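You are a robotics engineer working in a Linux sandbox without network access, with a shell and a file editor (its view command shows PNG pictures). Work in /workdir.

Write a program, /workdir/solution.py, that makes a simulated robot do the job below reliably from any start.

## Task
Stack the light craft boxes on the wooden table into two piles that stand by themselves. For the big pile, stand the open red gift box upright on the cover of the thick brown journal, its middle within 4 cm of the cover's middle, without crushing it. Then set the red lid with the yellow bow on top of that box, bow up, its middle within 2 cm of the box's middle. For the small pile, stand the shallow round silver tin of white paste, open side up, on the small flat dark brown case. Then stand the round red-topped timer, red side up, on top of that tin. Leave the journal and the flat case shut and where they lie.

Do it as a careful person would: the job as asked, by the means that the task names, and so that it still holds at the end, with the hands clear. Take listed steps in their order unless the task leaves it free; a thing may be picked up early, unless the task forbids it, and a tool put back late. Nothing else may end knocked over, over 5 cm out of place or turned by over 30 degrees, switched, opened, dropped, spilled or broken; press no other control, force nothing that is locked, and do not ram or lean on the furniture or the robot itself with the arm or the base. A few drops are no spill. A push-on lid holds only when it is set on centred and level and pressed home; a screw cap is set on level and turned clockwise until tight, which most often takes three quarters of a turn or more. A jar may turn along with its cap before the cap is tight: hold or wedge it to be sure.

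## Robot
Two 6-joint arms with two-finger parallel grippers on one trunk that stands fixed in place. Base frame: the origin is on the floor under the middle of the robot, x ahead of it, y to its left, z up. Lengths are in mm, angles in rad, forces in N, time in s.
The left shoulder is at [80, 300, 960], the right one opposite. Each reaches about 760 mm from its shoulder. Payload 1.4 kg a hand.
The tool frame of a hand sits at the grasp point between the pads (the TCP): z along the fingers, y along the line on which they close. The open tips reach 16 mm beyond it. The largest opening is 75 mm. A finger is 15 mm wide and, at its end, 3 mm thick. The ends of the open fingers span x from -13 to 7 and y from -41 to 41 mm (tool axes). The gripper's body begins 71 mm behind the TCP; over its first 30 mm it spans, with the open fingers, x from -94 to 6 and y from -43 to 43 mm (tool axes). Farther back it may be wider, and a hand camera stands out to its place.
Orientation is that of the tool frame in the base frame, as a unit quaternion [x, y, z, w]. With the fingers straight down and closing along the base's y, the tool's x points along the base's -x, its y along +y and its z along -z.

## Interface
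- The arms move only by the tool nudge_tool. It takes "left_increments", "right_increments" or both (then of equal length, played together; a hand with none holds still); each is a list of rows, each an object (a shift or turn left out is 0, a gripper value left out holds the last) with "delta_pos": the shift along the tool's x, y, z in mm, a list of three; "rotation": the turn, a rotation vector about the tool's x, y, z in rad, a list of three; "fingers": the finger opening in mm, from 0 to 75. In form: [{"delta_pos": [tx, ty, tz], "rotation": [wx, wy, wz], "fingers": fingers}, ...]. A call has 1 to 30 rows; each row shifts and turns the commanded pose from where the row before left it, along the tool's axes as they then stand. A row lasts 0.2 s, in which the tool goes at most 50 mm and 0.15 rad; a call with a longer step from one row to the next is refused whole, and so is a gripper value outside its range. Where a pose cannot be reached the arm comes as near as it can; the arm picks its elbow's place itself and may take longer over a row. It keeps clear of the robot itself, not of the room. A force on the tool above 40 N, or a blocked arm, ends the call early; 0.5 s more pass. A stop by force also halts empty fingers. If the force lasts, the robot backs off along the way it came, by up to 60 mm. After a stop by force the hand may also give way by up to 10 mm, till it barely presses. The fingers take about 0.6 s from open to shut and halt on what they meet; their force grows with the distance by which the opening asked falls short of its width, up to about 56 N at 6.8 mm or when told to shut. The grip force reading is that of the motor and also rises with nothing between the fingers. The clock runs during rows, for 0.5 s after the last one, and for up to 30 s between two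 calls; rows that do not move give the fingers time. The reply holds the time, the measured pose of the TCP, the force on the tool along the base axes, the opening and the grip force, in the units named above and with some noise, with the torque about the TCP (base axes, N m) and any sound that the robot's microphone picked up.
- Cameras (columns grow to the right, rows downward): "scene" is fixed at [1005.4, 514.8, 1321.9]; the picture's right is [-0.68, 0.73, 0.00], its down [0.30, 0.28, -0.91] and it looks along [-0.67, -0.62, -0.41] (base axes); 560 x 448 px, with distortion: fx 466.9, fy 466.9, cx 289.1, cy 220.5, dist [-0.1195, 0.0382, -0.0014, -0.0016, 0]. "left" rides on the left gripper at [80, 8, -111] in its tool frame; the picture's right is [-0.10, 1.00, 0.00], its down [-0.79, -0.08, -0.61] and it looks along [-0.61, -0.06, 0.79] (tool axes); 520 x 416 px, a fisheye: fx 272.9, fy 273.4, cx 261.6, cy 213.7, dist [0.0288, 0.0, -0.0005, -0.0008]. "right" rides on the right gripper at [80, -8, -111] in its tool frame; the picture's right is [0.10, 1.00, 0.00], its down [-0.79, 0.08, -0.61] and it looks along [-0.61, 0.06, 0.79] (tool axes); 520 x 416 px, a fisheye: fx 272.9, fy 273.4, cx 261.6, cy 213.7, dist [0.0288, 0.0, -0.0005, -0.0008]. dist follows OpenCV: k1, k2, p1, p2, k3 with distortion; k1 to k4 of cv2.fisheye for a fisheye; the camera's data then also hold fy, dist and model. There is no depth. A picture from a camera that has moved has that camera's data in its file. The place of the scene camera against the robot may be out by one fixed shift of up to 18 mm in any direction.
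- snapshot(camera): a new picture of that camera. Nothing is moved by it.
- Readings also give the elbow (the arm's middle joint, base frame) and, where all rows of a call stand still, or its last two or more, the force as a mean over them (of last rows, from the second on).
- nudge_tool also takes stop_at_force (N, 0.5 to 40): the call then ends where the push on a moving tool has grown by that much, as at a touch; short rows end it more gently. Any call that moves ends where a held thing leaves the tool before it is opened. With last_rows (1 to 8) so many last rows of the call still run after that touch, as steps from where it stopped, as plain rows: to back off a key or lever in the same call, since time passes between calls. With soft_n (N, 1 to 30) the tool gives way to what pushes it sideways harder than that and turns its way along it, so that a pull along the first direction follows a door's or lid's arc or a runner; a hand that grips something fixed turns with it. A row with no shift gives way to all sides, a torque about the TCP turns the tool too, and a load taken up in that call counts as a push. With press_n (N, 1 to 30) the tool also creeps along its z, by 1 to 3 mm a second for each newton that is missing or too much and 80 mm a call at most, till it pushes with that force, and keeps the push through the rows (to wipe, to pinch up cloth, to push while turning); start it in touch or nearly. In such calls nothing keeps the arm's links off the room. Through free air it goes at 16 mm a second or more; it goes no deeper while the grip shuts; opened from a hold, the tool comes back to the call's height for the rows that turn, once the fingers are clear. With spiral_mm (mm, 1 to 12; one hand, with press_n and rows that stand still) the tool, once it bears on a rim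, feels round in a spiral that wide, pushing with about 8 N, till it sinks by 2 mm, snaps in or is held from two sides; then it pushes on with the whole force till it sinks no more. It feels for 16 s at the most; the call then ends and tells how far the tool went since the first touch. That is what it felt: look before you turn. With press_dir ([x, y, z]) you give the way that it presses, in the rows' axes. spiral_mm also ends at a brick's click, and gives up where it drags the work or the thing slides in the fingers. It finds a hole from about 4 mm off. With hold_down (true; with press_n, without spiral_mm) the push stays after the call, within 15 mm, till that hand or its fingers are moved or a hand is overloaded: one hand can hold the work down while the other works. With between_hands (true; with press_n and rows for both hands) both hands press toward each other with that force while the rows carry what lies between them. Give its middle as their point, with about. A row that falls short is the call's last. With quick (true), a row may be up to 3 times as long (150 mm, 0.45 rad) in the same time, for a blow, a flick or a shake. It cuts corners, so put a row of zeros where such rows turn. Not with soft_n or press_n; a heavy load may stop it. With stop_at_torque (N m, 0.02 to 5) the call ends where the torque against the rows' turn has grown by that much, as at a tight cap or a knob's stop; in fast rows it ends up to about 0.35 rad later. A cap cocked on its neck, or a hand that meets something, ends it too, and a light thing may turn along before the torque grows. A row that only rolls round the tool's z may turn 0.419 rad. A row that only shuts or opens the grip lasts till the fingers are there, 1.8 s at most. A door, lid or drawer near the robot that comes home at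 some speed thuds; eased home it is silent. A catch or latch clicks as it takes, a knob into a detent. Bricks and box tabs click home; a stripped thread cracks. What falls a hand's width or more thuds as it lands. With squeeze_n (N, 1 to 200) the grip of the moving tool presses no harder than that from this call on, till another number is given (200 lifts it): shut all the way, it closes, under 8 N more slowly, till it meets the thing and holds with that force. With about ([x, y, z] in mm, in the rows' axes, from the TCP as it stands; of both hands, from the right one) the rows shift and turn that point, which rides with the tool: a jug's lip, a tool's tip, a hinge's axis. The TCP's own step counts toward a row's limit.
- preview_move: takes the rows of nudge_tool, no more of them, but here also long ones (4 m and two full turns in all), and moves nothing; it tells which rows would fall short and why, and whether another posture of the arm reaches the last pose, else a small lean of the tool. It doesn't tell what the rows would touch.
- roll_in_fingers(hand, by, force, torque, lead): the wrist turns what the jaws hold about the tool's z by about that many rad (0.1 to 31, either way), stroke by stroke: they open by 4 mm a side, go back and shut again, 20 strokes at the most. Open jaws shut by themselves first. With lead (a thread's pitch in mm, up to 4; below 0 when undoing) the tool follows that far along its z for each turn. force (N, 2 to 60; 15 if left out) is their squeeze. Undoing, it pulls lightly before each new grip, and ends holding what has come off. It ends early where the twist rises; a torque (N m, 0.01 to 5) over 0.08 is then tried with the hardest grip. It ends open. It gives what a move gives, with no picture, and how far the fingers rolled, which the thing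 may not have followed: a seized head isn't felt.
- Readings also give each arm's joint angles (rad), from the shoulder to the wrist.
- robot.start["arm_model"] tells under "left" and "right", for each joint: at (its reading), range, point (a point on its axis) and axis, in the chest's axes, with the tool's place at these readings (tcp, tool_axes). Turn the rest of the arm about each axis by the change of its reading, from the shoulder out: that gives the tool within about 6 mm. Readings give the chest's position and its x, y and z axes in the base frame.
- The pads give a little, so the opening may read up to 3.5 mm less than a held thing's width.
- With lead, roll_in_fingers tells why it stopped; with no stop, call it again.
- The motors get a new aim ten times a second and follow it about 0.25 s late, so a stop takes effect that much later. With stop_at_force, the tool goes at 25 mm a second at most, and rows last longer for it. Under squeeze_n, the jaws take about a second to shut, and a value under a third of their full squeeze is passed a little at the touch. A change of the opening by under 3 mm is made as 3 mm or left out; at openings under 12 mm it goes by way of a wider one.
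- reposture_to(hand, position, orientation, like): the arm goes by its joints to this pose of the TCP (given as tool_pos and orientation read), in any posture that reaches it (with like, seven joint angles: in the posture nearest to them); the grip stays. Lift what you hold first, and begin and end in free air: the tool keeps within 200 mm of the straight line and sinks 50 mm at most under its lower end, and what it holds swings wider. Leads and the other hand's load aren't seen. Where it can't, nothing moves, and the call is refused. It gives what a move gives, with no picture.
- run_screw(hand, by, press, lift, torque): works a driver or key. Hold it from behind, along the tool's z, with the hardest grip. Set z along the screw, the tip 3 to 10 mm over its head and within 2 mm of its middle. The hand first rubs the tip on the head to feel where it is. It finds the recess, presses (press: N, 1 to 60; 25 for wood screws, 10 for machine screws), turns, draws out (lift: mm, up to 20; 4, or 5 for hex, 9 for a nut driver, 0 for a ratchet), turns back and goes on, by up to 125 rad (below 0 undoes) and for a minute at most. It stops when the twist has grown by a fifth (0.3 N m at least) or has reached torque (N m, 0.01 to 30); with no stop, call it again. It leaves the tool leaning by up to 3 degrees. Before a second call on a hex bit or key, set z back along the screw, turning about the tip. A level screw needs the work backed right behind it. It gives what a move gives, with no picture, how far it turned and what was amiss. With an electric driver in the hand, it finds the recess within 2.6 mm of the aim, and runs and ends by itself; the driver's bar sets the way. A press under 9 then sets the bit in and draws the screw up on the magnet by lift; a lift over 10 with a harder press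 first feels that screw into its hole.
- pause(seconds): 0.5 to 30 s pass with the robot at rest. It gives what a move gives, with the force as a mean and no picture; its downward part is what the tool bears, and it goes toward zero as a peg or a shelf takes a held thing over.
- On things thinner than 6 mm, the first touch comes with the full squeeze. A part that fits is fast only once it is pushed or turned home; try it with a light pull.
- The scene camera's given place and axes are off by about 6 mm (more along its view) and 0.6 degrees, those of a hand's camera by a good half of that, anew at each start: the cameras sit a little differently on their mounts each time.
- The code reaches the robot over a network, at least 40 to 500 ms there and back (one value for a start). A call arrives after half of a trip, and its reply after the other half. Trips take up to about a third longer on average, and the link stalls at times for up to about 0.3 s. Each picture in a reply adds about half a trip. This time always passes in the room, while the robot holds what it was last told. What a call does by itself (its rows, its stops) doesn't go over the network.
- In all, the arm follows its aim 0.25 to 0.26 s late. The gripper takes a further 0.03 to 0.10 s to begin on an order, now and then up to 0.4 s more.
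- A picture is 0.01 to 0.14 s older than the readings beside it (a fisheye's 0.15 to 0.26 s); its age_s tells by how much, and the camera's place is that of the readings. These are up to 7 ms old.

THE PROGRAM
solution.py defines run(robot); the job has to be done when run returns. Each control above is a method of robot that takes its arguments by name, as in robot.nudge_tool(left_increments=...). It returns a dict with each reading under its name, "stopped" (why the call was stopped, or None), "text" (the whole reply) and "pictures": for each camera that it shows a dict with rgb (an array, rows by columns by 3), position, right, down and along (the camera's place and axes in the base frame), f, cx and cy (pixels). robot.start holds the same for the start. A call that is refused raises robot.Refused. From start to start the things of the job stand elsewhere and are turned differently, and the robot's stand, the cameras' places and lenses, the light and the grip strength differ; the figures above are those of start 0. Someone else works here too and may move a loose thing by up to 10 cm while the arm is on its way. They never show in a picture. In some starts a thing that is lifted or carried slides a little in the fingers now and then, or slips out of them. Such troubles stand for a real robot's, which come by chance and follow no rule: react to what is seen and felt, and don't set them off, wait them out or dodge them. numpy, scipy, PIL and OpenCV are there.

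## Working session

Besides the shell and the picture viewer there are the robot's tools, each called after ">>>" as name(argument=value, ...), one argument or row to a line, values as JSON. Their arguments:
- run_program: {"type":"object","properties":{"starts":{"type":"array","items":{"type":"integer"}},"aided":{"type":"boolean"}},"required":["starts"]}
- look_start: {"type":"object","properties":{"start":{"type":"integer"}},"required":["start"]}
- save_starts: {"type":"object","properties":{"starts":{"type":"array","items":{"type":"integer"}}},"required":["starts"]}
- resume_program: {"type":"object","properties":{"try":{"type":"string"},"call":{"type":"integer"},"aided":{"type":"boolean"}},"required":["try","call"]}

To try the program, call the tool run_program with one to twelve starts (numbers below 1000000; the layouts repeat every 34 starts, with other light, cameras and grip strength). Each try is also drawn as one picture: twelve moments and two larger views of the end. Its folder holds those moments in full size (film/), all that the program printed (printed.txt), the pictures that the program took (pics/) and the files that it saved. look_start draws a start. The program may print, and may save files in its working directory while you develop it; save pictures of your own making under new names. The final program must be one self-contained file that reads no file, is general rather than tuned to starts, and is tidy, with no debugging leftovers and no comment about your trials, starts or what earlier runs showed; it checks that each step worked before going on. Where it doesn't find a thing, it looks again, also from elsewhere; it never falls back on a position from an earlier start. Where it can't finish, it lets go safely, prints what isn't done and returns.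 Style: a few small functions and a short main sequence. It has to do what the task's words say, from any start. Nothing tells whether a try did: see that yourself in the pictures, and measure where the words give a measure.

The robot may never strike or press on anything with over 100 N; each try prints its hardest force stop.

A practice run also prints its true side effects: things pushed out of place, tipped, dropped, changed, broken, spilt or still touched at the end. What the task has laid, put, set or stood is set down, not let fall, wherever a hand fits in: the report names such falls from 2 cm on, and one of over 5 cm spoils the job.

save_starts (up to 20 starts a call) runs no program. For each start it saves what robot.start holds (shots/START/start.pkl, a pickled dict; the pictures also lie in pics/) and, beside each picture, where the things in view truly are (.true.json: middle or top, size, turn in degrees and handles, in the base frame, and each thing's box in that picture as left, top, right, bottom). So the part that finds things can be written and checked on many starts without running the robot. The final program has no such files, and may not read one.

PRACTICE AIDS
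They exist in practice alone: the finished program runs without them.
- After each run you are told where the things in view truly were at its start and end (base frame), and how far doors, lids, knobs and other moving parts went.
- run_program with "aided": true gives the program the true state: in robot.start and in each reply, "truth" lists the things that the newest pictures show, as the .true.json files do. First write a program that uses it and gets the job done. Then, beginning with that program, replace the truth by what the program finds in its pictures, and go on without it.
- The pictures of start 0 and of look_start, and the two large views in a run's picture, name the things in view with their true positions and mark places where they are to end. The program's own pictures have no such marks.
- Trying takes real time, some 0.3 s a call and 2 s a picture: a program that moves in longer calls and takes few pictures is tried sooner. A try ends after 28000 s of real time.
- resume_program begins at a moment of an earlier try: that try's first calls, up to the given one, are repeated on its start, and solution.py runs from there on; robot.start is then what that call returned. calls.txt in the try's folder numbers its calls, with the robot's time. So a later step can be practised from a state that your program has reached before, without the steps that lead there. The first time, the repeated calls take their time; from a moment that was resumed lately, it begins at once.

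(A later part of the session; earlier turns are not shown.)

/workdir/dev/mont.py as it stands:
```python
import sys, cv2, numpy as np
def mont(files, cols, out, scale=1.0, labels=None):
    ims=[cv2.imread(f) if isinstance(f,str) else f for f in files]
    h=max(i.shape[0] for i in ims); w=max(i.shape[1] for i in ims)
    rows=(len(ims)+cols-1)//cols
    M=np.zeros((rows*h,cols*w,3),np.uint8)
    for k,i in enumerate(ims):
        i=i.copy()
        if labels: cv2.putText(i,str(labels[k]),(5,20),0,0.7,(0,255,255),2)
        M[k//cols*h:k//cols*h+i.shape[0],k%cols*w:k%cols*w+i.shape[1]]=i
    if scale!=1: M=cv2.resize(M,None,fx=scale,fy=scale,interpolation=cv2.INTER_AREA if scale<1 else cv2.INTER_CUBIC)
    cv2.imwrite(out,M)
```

View /workdir/runs/003_start0/film.png

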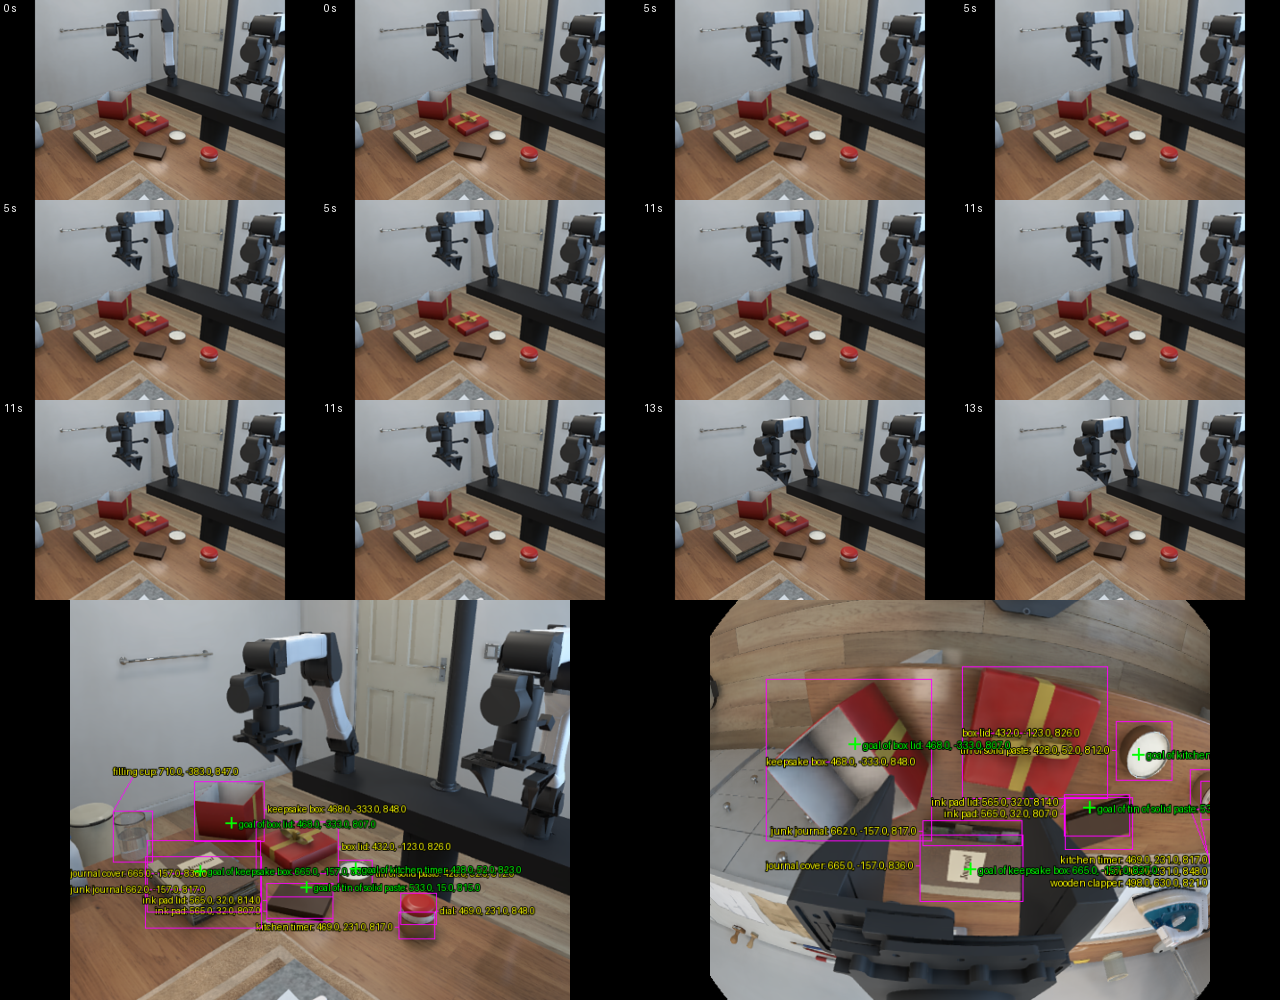

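```bash
cd /workdir/dev; cat > kin.py <<'E'
import numpy as np
from scipy.spatial.transform import Rotation as Rot
def rv(v): return Rot.from_rotvec(v).as_matrix()
def pose(R,p):
    T=np.eye(4); T[:3,:3]=R; T[:3,3]=p; return T
def tool(p,head,tilt):
    return pose(rv([0,0,np.radians(head)])@rv([0,-np.radians(tilt),0])@np.diag([-1.,1,-1]),p)
def fk_model(m,q,frames=False):
    T=np.eye(4); F=[]
    for a,p,q0,qq in zip(m['axis'],m['point'],m['at'],q):
        a=np.array(a,float); p=np.array(p,float)
        if a.any():
            a/=np.linalg.norm(a)
            F.append((T[:3,:3]@p+T[:3,3]+[0,0,960],T[:3,:3]@a))
            R=rv(a*(qq-q0)); T=T@pose(R,p-R@p)
    T=T@pose(np.array(m['tool_axes']).T,m['tcp']); T[2,3]+=960
    return (T,F) if frames else T
L1,L2,BEND=264.0,252.3,0.2405
def ik(T,side):
    """side +1 left, -1 right"""
    x,y,z=T[:3,0],T[:3,1],T[:3,2]
    W=T[:3,3]-166.1*z-44.1*x-[60,300*side,960]
    az=np.arctan2(W[1],W[0]); e=np.array([np.cos(az),np.sin(az),0]); n=np.array([-e[1],e[0],0])
    pitch=np.arctan2(z@e,z[2]); pitch%=2*np.pi
    yaw=np.arcsin(np.clip(z@n,-1,1))
    r=W@e-20-74.1*np.sin(pitch); h=W[2]-74.1*np.cos(pitch)
    d=np.hypot(r,h)
    c=(d*d-L1*L1-L2*L2)/(2*L1*L2)
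    el=np.arccos(np.clip(c,-1,1))
    q2=np.arctan2(r,h)-np.arctan2(L2*np.sin(el),L1+L2*np.cos(el))
    q4=el+BEND; q5=pitch-q2-q4
    a6=np.cos(pitch)*e-np.sin(pitch)*np.array([0,0,1.])
    roll=np.arctan2(-(y@a6),x@a6)
    return np.array([az,q2,q4,q5,yaw,roll]),d
def read(r,hand):
    return pose(Rot.from_quat(r[hand+'_orientation']).as_matrix(),r[hand+'_tool_pos'])
def rows(A,B,step=25.,turn=0.1):
    w=Rot.from_matrix(A[:3,:3].T@B[:3,:3]).as_rotvec(); d=B[:3,3]-A[:3,3]
    n=int(max(1,np.ceil(np.linalg.norm(d)/step),np.ceil(np.linalg.norm(w)/turn)))
    return [{'delta_pos':((A[:3,:3]@rv(w*i/n)).T@d/n).tolist(),'rotation':(w/n).tolist()} for i in range(n)]
class Arm:
    def __init__(s,robot,hand): s.robot=robot; s.hand=hand; s.r=robot.start
    @property
    def T(s): return read(s.r,s.hand)
    def send(s,rw,**k):
        for i in range(0,len(rw),30):
            s.r=s.robot.nudge_tool(**{s.hand+'_increments':rw[i:i+30]},**k)
            if s.r['stopped']: print('STOP',s.r['stopped']); break
        return s.r
    def go(s,B,fix=0,step=25.,**k):
        s.send(rows(s.T,B,step),**k)
        for _ in range(fix): s.send(rows(s.T,B))
        return s.r
    def fingers(s,w,**k): return s.send([{'fingers':w}],**k)
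E
python3 - <<'E'
import pickle,numpy as np
from kin import *
np.set_printoptions(precision=3,suppress=True,linewidth=150)
for s in (0,3,23):
  d=pickle.load(open(f'../shots/{s}/start.pkl','rb'))
  for h,sd in(('left',1),('right',-1)):
    m=d['arm_model'][h]
    for k in range(3):
        q=np.array(m['at'])+np.random.uniform(-.4,.4,7)*[1,1,0,1,1,1,1]
        print(h,q[[0,1,3,4,5,6]],ik(fk_model(m,q),sd)[0])
E
cat > ../solution.py <<'E'
import sys,pickle; sys.path.insert(0,'/workdir/dev')
from kin import *
def run(robot):
    log=[]
    def snap(a):
        r=robot.pause(seconds=0.5); a.r=r
        s=robot.snapshot(camera=a.hand)
        log.append((a.hand,r,s))
    R=Arm(robot,'right'); L=Arm(robot,'left')
    for a in (R,L): a.go(pose(a.T[:3,:3],[a.T[0,3]-1,a.T[1,3],1030]))
    for p,h,t in [((330,-200,1030),0,0),((400,-200,1000),0,0),((400,-200,1000),40,0),((400,-200,1000),-40,0),((400,-300,1000),0,0),((380,-100,980),30,0),((430,-120,930),20,0),
        ((430,-200,980),15,20),((500,-200,980),15,20),((480,-200,960),15,35),((560,-200,960),15,35),((600,-200,960),15,45),((480,-200,960),15,50),((420,-200,960),15,55),((650,-150,960),15,60),
        ((480,-200,980),60,40),((480,-200,980),-30,40),((400,-200,1000),0,0),((330,-200,1030),0,0),((400,-200,1000),0,0),((400,-200,1000),40,0),((400,-200,1000),0,0)]:
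        T=tool(p,h,t); R.go(T); print(p,h,t,ik(T,-1),R.r['right_tool_pos'],R.r['right_ft_force']); snap(R)
    R.go(tool((300,-350,1030),0,0))
    for p,h,t in [((330,200,1030),0,0),((400,150,980),0,0),((400,150,980),-40,0),((400,150,980),30,0),((420,60,930),-30,0),((420,60,930),-30,20),((450,60,900),-30,35),((560,30,900),-30,35),((470,230,920),-10,35),((400,150,980),0,0)]:
        T=tool(p,h,t); L.go(T); print(p,h,t,ik(T,1),L.r['left_tool_pos'],L.r['left_ft_force']); snap(L)
    pickle.dump((robot.start,log),open('log.pkl','wb'))
E
```

```text
left [ 0.131 -0.233  1.778  1.174  1.622  0.104] [-0.131 -0.233  1.778  1.174  0.051 -0.104]
left [-0.057  0.091  1.873  1.701  1.764  0.179] [ 0.057  0.091  1.873  1.701  0.194 -0.179]
left [-0.284 -0.042  1.725  1.82   1.882  0.349] [ 0.285 -0.042  1.725  1.819  0.311 -0.349]
right [-0.799  0.293  1.646  1.72   1.596 -0.998] [-0.799  0.293  1.648  1.72  -0.025 -0.998]
right [-0.505 -0.042  1.37   1.437  1.553 -0.401] [-0.505 -0.042  1.371  1.436  0.017 -0.401]
right [-0.63   0.309  1.713  1.507  1.642 -0.85 ] [-0.629  0.309  1.714  1.506 -0.071 -0.85 ]
left [-0.211  0.653  1.241  1.1    1.322  0.278] [ 0.211  0.653  1.241  1.1   -0.249 -0.279]
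left [ 0.049  0.752  1.837  0.665  1.267 -0.051] [-0.049  0.752  1.837  0.665 -0.304  0.051]
left [-0.031  0.456  1.938  0.96   1.352  0.333] [ 0.031  0.456  1.938  0.96  -0.219 -0.334]
right [-0.89   0.574  1.697  1.24   1.924 -0.552] [-0.89   0.574  1.697  1.24  -0.353 -0.552]
right [-0.466  0.457  1.294  1.263  1.667 -0.305] [-0.466  0.457  1.294  1.262 -0.096 -0.305]
right [-0.925  0.616  1.367  1.095  1.441 -0.513] [-0.925  0.617  1.367  1.094  0.129 -0.513]
left [ 0.753 -0.237  1.617  1.419  1.517  0.471] [-0.753 -0.237  1.618  1.418 -0.054 -0.47 ]
left [ 0.693 -0.151  1.81   1.183  1.383  0.492] [-0.692 -0.15   1.811  1.183 -0.188 -0.492]
left [0.743 0.439 1.345 1.465 1.917 0.951] [-0.743  0.438  1.346  1.464  0.346 -0.951]
right [-0.281  0.393  1.51   1.833  1.726 -0.76 ] [-0.281  0.393  1.511  1.832 -0.155 -0.76 ]
right [-0.511 -0.183  1.855  1.676  1.672 -0.623] [-0.511 -0.183  1.855  1.676 -0.101 -0.623]
right [-0.328  0.042  1.845  1.541  1.907 -0.993] [-0.328  0.042  1.845  1.54  -0.336 -0.993]
```

>>> run_program(
  starts=[0,34,2],
  aided=true,
)

```text
start 0: the program ran to its end; ended at 128 s after 99 calls; force stops 0; side effects: none; picture: runs/004_start0/film.png
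truly, at the start (base frame, mm): keepsake box middle [468.0, -333.0, 848.0], turned 32.0 degrees; junk journal cover top [665.0, -157.0, 837.0], turned 178.0 degrees; box lid middle [432.0, -123.0, 826.0], turned -96.0 degrees; tin of solid paste middle [428.0, 52.0, 812.0], turned -35.0 degrees; ink pad middle [565.0, 32.0, 807.0], turned 117.0 degrees; kitchen timer middle [469.0, 231.0, 817.0], turned -61.0 degrees; dial middle [469.0, 231.0, 848.0], turned to 0.0 degrees (shut 0.0, open 355.0); ink pad lid middle [565.0, 32.0, 814.0], turned to -0.0 degrees (shut 0.0, open 180.0); wooden clapper middle [498.0, 630.0, 821.0], turned -90.0 degrees
truly, at the end (base frame, mm): keepsake box middle [468.0, -333.0, 848.0], turned 32.0 degrees; junk journal cover top [665.0, -157.0, 837.0], turned 178.0 degrees; box lid middle [432.0, -123.0, 826.0], turned -96.0 degrees; tin of solid paste middle [428.0, 52.0, 812.0], turned -35.0 degrees; ink pad middle [565.0, 32.0, 807.0], turned 117.0 degrees; kitchen timer middle [469.0, 231.0, 817.0], turned -61.0 degrees; dial middle [469.0, 231.0, 848.0], turned to 0.0 degrees (shut 0.0, open 355.0); ink pad lid middle [565.0, 32.0, 814.0], turned to -0.0 degrees (shut 0.0, open 180.0); filler flap middle [790.0, 288.0, 914.0], turned to 0.0 degrees (shut 0.0, open 125.0); spray button middle [793.0, 300.0, 943.0], slid to -0.0 (shut 0.0, open 5.0); journal cover middle [665.0, -157.0, 836.0], turned to -0.0 degrees (shut 0.0, open 115.0); steam dial middle [797.0, 319.0, 945.0], turned to 0.0 degrees (shut 0.0, open 120.0); junk journal middle [662.0, -157.0, 817.0], turned 178.0 degrees
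truly, parts that move: dial turns from 0 (shut) to 355 (open) degrees: 0 at the start, 0 to 0 on the way, 0 at the end; ink pad lid turns from 0 (shut) to 180 (open) degrees: -0 at the start, -0 to -0 on the way, -0 at the end; journal cover turns from 0 (shut) to 115 (open) degrees: -0 at the start, -0 to -0 on the way, -0 at the end; trigger turns from 0 (shut) to 17 (open) degrees: -0 at the start, -0 to -0 on the way, -0 at the end; filler flap turns from 0 (shut) to 125 (open) degrees: 0 at the start, 0 to 0 on the way, 0 at the end; spray button slides from 0 (shut) to 5 (open) mm: -0 at the start, -0 to -0 on the way, -0 at the end; steam dial turns from 0 (shut) to 120 (open) degrees: 0 at the start, 0 to 0 on the way, 0 at the end; heat dial turns from 0 (shut) to 270 (open) degrees: 0 at the start, 0 to 0 on the way, 0 at the end
, np.float64(438.2892602818678)) [359.2, -201.1, 1016.0] [2.6, -0.6, 2.6]
(400, -200, 1000) 0 0 (array([0.25469481, 0.51337189, 1.09749148, 1.53072928, 0.        ,
       0.25469481]), np.float64(469.64740896882824)) [395.9, -199.0, 1002.9] [-7.4, -2.3, -4.6]
(400, -200, 1000) 40 0 (array([ 0.3307591 ,  0.50506561,  1.11011947,  1.52640757,  0.        ,
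       -0.3673726 ]), np.float64(468.2843266672148)) [401.6, -200.7, 1000.5] [6.9, 0.9, 3.1]
(400, -200, 1000) 0 0 (array([0.25469481, 0.51337189, 1.09749148, 1.53072928, 0.        ,
       0.25469481]), np.float64(469.64740896882824)) [400.2, -197.7, 998.9] [3.8, 2.0, 1.9]
(330, 200, 1030) 0 0 (array([-0.3082236 ,  0.24155149,  1.35459518,  1.54544598,  0.        ,
       -0.3082236 ]), np.float64(438.2892602818678)) [326.4, 202.0, 1029.0] [-6.4, 3.1, -4.2]
(400, 150, 980) 0 0 (array([-0.37231021,  0.57227741,  1.08677405,  1.48254119,  0.        ,
       -0.37231021]), np.float64(470.7895878792789)) [397.2, 151.9, 983.0] [-8.9, 4.2, -3.9]
(400, 150, 980) -40 0 (array([-0.44519364,  0.5813344 ,  1.07248621,  1.48777205,  0.        ,
        0.25293806]), np.float64(472.2912573831177)) [404.1, 148.2, 980.6] [2.0, 0.5, 1.0]
(400, 150, 980) 30 0 (array([-0.32623224,  0.50923898,  1.18407699,  1.44827668,  0.        ,
       -0.84983102]), np.float64(459.928515075125)) [399.1, 147.1, 975.5] [3.1, -1.7, 0.7]
(420, 60, 930) -30 0 (array([-0.58204841,  0.91494414,  0.70007412,  1.52657439,  0.        ,
       -0.05844964]), np.float64(502.7360755412642)) [422.9, 63.0, 937.2] [-6.6, 5.2, -0.7]
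(420, 60, 930) -30 20 (array([-0.59037278,  0.47556451,  1.43056151,  0.88711721,  0.02282307,
       -0.06275794]), np.float64(427.6144639441791)) [419.7, 59.5, 922.3] [6.7, -4.0, 1.4]
(450, 60, 900) -30 35 (array([-0.55581539,  0.38064088,  1.76603651,  0.38429388,  0.01847654,
       -0.02639331]), np.float64(373.33428920571504)) [448.8, 57.5, 900.1] [1.1, -2.6, -0.6]
(560, 30, 900) -30 35 (array([-0.49182678,  0.8301892 ,  1.04482529,  0.65595009, -0.01822161,
        0.02602898]), np.float64(475.1299351528155)) [560.4, 29.2, 909.9] [-11.0, 5.6, -2.4]
(470, 230, 920) -10 35 (array([-0.16820079,  0.20534461,  1.91358792,  0.4118043 , -0.00363195,
        0.005187  ]), np.float64(346.0467142321779)) [472.4, 230.7, 915.5] [0.0, -1.4, -0.2]
(400, 150, 980) 0 0 (array([-0.37231021,  0.57227741,  1.08677405,  1.48254119,  0.        ,
       -0.37231021]), np.float64(470.7895878792789)) [398.1, 154.0, 982.1] [-10.3, 3.2, -4.7]

start 34: the program ran to its end; ended at 131 s after 99 calls; force stops 0; side effects: none; picture: runs/004_start34/film.png
truly, at the start (base frame, mm): keepsake box middle [468.0, -333.0, 848.0], turned 32.0 degrees; junk journal cover top [665.0, -157.0, 837.0], turned 178.0 degrees; box lid middle [432.0, -123.0, 826.0], turned -96.0 degrees; tin of solid paste middle [428.0, 52.0, 812.0], turned -35.0 degrees; ink pad middle [565.0, 32.0, 807.0], turned 117.0 degrees; kitchen timer middle [469.0, 231.0, 817.0], turned -61.0 degrees; dial middle [469.0, 231.0, 848.0], turned to 0.0 degrees (shut 0.0, open 355.0); ink pad lid middle [565.0, 32.0, 814.0], turned to -0.0 degrees (shut 0.0, open 180.0); wooden clapper middle [498.0, 630.0, 821.0], turned -90.0 degrees
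truly, at the end (base frame, mm): keepsake box middle [468.0, -333.0, 848.0], turned 32.0 degrees; junk journal cover top [665.0, -157.0, 837.0], turned 178.0 degrees; box lid middle [432.0, -123.0, 826.0], turned -96.0 degrees; tin of solid paste middle [428.0, 52.0, 812.0], turned -35.0 degrees; ink pad middle [565.0, 32.0, 807.0], turned 117.0 degrees; kitchen timer middle [469.0, 231.0, 817.0], turned -61.0 degrees; dial middle [469.0, 231.0, 848.0], turned to 0.0 degrees (shut 0.0, open 355.0); ink pad lid middle [565.0, 32.0, 814.0], turned to -0.0 degrees (shut 0.0, open 180.0); filler flap middle [790.0, 288.0, 914.0], turned to 0.0 degrees (shut 0.0, open 125.0); spray button middle [793.0, 300.0, 943.0], slid to -0.0 (shut 0.0, open 5.0); journal cover middle [665.0, -157.0, 836.0], turned to -0.0 degrees (shut 0.0, open 115.0); steam dial middle [797.0, 319.0, 945.0], turned to 0.0 degrees (shut 0.0, open 120.0); junk journal middle [662.0, -157.0, 817.0], turned 178.0 degrees
truly, parts that move: dial turns from 0 (shut) to 355 (open) degrees: 0 at the start, 0 to 0 on the way, 0 at the end; ink pad lid turns from 0 (shut) to 180 (open) degrees: -0 at the start, -0 to -0 on the way, -0 at the end; journal cover turns from 0 (shut) to 115 (open) degrees: -0 at the start, -0 to -0 on the way, -0 at the end; trigger turns from 0 (shut) to 17 (open) degrees: -0 at the start, -0 to -0 on the way, -0 at the end; filler flap turns from 0 (shut) to 125 (open) degrees: 0 at the start, 0 to 0 on the way, 0 at the end; spray button slides from 0 (shut) to 5 (open) mm: -0 at the start, -0 to -0 on the way, -0 at the end; steam dial turns from 0 (shut) to 120 (open) degrees: 0 at the start, 0 to 0 on the way, 0 at the end; heat dial turns from 0 (shut) to 270 (open)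 degrees: 0 at the start, 0 to 0 on the way, 0 at the end
, np.float64(438.2892602818678)) [345.9, -202.2, 1021.0] [4.6, 0.9, 2.6]
(400, -200, 1000) 0 0 (array([0.25469481, 0.51337189, 1.09749148, 1.53072928, 0.        ,
       0.25469481]), np.float64(469.64740896882824)) [395.7, -197.2, 1004.1] [-7.8, -2.2, -4.4]
(400, -200, 1000) 40 0 (array([ 0.3307591 ,  0.50506561,  1.11011947,  1.52640757,  0.        ,
       -0.3673726 ]), np.float64(468.2843266672148)) [401.5, -201.2, 997.7] [7.1, 2.0, 3.3]
(400, -200, 1000) 0 0 (array([0.25469481, 0.51337189, 1.09749148, 1.53072928, 0.        ,
       0.25469481]), np.float64(469.64740896882824)) [399.3, -198.4, 1000.0] [-4.5, -1.1, -2.3]
(330, 200, 1030) 0 0 (array([-0.3082236 ,  0.24155149,  1.35459518,  1.54544598,  0.        ,
       -0.3082236 ]), np.float64(438.2892602818678)) [323.8, 210.6, 1030.0] [-4.2, 1.3, -3.2]
(400, 150, 980) 0 0 (array([-0.37231021,  0.57227741,  1.08677405,  1.48254119,  0.        ,
       -0.37231021]), np.float64(470.7895878792789)) [400.2, 150.0, 980.1] [-9.6, 4.3, -4.6]
(400, 150, 980) -40 0 (array([-0.44519364,  0.5813344 ,  1.07248621,  1.48777205,  0.        ,
        0.25293806]), np.float64(472.2912573831177)) [402.4, 150.9, 977.4] [7.1, -2.7, 1.7]
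(400, 150, 980) 30 0 (array([-0.32623224,  0.50923898,  1.18407699,  1.44827668,  0.        ,
       -0.84983102]), np.float64(459.928515075125)) [400.1, 147.3, 978.2] [1.0, -1.1, -0.7]
(420, 60, 930) -30 0 (array([-0.58204841,  0.91494414,  0.70007412,  1.52657439,  0.        ,
       -0.05844964]), np.float64(502.7360755412642)) [421.5, 62.9, 936.7] [7.0, -4.2, 2.9]
(420, 60, 930) -30 20 (array([-0.59037278,  0.47556451,  1.43056151,  0.88711721,  0.02282307,
       -0.06275794]), np.float64(427.6144639441791)) [419.6, 59.5, 924.2] [0.3, 0.0, -0.2]
(450, 60, 900) -30 35 (array([-0.55581539,  0.38064088,  1.76603651,  0.38429388,  0.01847654,
       -0.02639331]), np.float64(373.33428920571504)) [449.1, 57.0, 901.3] [6.8, -3.8, 0.3]
(560, 30, 900) -30 35 (array([-0.49182678,  0.8301892 ,  1.04482529,  0.65595009, -0.01822161,
        0.02602898]), np.float64(475.1299351528155)) [560.3, 31.7, 907.5] [-11.4, 5.1, -2.1]
(470, 230, 920) -10 35 (array([-0.16820079,  0.20534461,  1.91358792,  0.4118043 , -0.00363195,
        0.005187  ]), np.float64(346.0467142321779)) [474.2, 229.2, 913.4] [5.1, -0.4, 1.0]
(400, 150, 980) 0 0 (array([-0.37231021,  0.57227741,  1.08677405,  1.48254119,  0.        ,
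       -0.37231021]), np.float64(470.7895878792789)) [397.1, 155.1, 983.4] [-8.6, 4.3, -4.2]

start 2: the program ran to its end; ended at 115 s after 99 calls; force stops 0; side effects: none; picture: runs/004_start2/film.png
truly, at the start (base frame, mm): keepsake box middle [438.0, -323.0, 848.0], turned 155.0 degrees; junk journal cover top [705.0, -151.0, 837.0], turned 75.0 degrees; box lid middle [501.0, -96.0, 826.0], turned -177.0 degrees; tin of solid paste middle [408.0, 80.0, 812.0], turned -6.0 degrees; ink pad middle [536.0, 66.0, 807.0], turned 7.0 degrees; kitchen timer middle [445.0, 311.0, 817.0], turned 34.0 degrees; dial middle [445.0, 311.0, 848.0], turned to 0.0 degrees (shut 0.0, open 355.0); ink pad lid middle [536.0, 66.0, 814.0], turned to -0.0 degrees (shut 0.0, open 180.0); wooden clapper middle [498.0, 630.0, 821.0], turned -90.0 degrees
truly, at the end (base frame, mm): keepsake box middle [438.0, -323.0, 848.0], turned 155.0 degrees; junk journal cover top [705.0, -151.0, 837.0], turned 75.0 degrees; box lid middle [501.0, -96.0, 826.0], turned -177.0 degrees; tin of solid paste middle [408.0, 80.0, 812.0], turned -6.0 degrees; ink pad middle [536.0, 66.0, 807.0], turned 7.0 degrees; kitchen timer middle [445.0, 311.0, 817.0], turned 34.0 degrees; dial middle [445.0, 311.0, 848.0], turned to 0.0 degrees (shut 0.0, open 355.0); ink pad lid middle [536.0, 66.0, 814.0], turned to -0.0 degrees (shut 0.0, open 180.0); filler flap middle [790.0, 288.0, 914.0], turned to 0.0 degrees (shut 0.0, open 125.0); spray button middle [793.0, 300.0, 943.0], slid to -0.0 (shut 0.0, open 5.0); steam dial middle [797.0, 319.0, 945.0], turned to 0.0 degrees (shut 0.0, open 120.0)
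truly, parts that move: dial turns from 0 (shut) to 355 (open) degrees: 0 at the start, 0 to 0 on the way, 0 at the end; ink pad lid turns from 0 (shut) to 180 (open) degrees: -0 at the start, -0 to -0 on the way, -0 at the end; journal cover turns from 0 (shut) to 115 (open) degrees: -0 at the start, -0 to -0 on the way, -0 at the end; trigger turns from 0 (shut) to 17 (open) degrees: -0 at the start, -0 to -0 on the way, -0 at the end; filler flap turns from 0 (shut) to 125 (open) degrees: 0 at the start, 0 to 0 on the way, 0 at the end; spray button slides from 0 (shut) to 5 (open) mm: -0 at the start, -0 to -0 on the way, -0 at the end; steam dial turns from 0 (shut) to 120 (open) degrees: 0 at the start, 0 to 0 on the way, 0 at the end; heat dial turns from 0 (shut) to 270 (open) degrees: 0 at the start, 0 to 0 on the way, 0 at the end
), np.float64(438.2892602818678)) [344.9, -202.1, 1020.6] [5.8, 0.7, 2.7]
(400, -200, 1000) 0 0 (array([0.25469481, 0.51337189, 1.09749148, 1.53072928, 0.        ,
       0.25469481]), np.float64(469.64740896882824)) [397.5, -196.8, 1003.0] [-7.3, -1.9, -4.1]
(400, -200, 1000) 40 0 (array([ 0.3307591 ,  0.50506561,  1.11011947,  1.52640757,  0.        ,
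       -0.3673726 ]), np.float64(468.2843266672148)) [401.1, -203.3, 997.7] [6.7, 3.0, 3.3]
(400, -200, 1000) 0 0 (array([0.25469481, 0.51337189, 1.09749148, 1.53072928, 0.        ,
       0.25469481]), np.float64(469.64740896882824)) [399.6, -197.7, 1001.4] [0.0, 1.1, -0.1]
(330, 200, 1030) 0 0 (array([-0.3082236 ,  0.24155149,  1.35459518,  1.54544598,  0.        ,
       -0.3082236 ]), np.float64(438.2892602818678)) [331.0, 199.2, 1029.5] [-5.4, 3.3, -4.3]
(400, 150, 980) 0 0 (array([-0.37231021,  0.57227741,  1.08677405,  1.48254119,  0.        ,
       -0.37231021]), np.float64(470.7895878792789)) [398.5, 150.7, 981.1] [-0.8, 0.4, -1.3]
(400, 150, 980) -40 0 (array([-0.44519364,  0.5813344 ,  1.07248621,  1.48777205,  0.        ,
        0.25293806]), np.float64(472.2912573831177)) [403.5, 150.1, 978.6] [6.7, -3.4, 1.8]
(400, 150, 980) 30 0 (array([-0.32623224,  0.50923898,  1.18407699,  1.44827668,  0.        ,
       -0.84983102]), np.float64(459.928515075125)) [397.0, 149.5, 975.5] [6.2, -3.2, 2.9]
(420, 60, 930) -30 0 (array([-0.58204841,  0.91494414,  0.70007412,  1.52657439,  0.        ,
       -0.05844964]), np.float64(502.7360755412642)) [432.6, 55.1, 936.1] [-3.7, 3.1, -1.9]
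(420, 60, 930) -30 20 (array([-0.59037278,  0.47556451,  1.43056151,  0.88711721,  0.02282307,
       -0.06275794]), np.float64(427.6144639441791)) [408.0, 65.9, 928.0] [5.1, -2.4, 1.8]
(450, 60, 900) -30 35 (array([-0.55581539,  0.38064088,  1.76603651,  0.38429388,  0.01847654,
       -0.02639331]), np.float64(373.33428920571504)) [448.4, 58.8, 896.9] [4.6, -3.4, -0.4]
(560, 30, 900) -30 35 (array([-0.49182678,  0.8301892 ,  1.04482529,  0.65595009, -0.01822161,
        0.02602898]), np.float64(475.1299351528155)) [560.3, 29.8, 912.4] [-11.0, 4.5, -2.4]
(470, 230, 920) -10 35 (array([-0.16820079,  0.20534461,  1.91358792,  0.4118043 , -0.00363195,
        0.005187  ]), np.float64(346.0467142321779)) [471.0, 229.0, 912.4] [6.0, -1.7, 0.1]
(400, 150, 980) 0 0 (array([-0.37231021,  0.57227741,  1.08677405,  1.48254119,  0.        ,
       -0.37231021]), np.float64(470.7895878792789)) [399.4, 154.6, 984.5] [-9.2, 4.1, -3.8]
```

```bash
cd /workdir/dev; python3 - <<'E'
import pickle,numpy as np,cv2
from mont import mont
st,log=pickle.load(open('../runs/004_start0/log.pkl','rb'))
print(log[1][2]['truth'][:3]); print({k:v for k,v in log[1][2]['pictures']['right'].items() if k!='rgb'})
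ims=[cv2.rotate(s['pictures'][h]['rgb'][...,::-1],cv2.ROTATE_180) for h,r,s in log]
idx=[1,4,5,6,7,9,10,11,12,13,14,15,23,26,27,28,29,30]
mont([ims[i] for i in idx[:12]],4,'m.png',1,idx[:12])
mont([ims[i] for i in idx[12:]],3,'m2.png',1,idx[12:])
E
```

```text
[{'name': 'keepsake box', 'centre': [468.0, -333.0, 848.0], 'size': [131.0, 131.0, 97.0], 'yaw': 32.0, 'tilt': 0, 'foot_top_z': [800.0, 897.0]}, {'name': 'junk journal cover', 'top': [665.0, -157.0, 837.0], 'size': [140.0, 190.0], 'yaw': 178.0}, {'name': 'box lid', 'centre': [432.0, -123.0, 826.0], 'size': [139.0, 139.0, 52.0], 'yaw': -96.0, 'tilt': 0, 'foot_top_z': [800.0, 852.0]}]
{'position': array([ 317. , -206. , 1111.9]), 'right': array([-9.660e-02,  9.953e-01, -2.000e-04]), 'down': array([0.7834, 0.0761, 0.6168]), 'along': array([ 0.6139,  0.0595, -0.7871]), 'f': 272.9, 'cx': 261.6, 'cy': 213.7, 'fy': 273.4, 'dist': array([ 0.0288,  0.    , -0.0005, -0.0008]), 'model': 'fisheye', 'age_s': 0.215}
```

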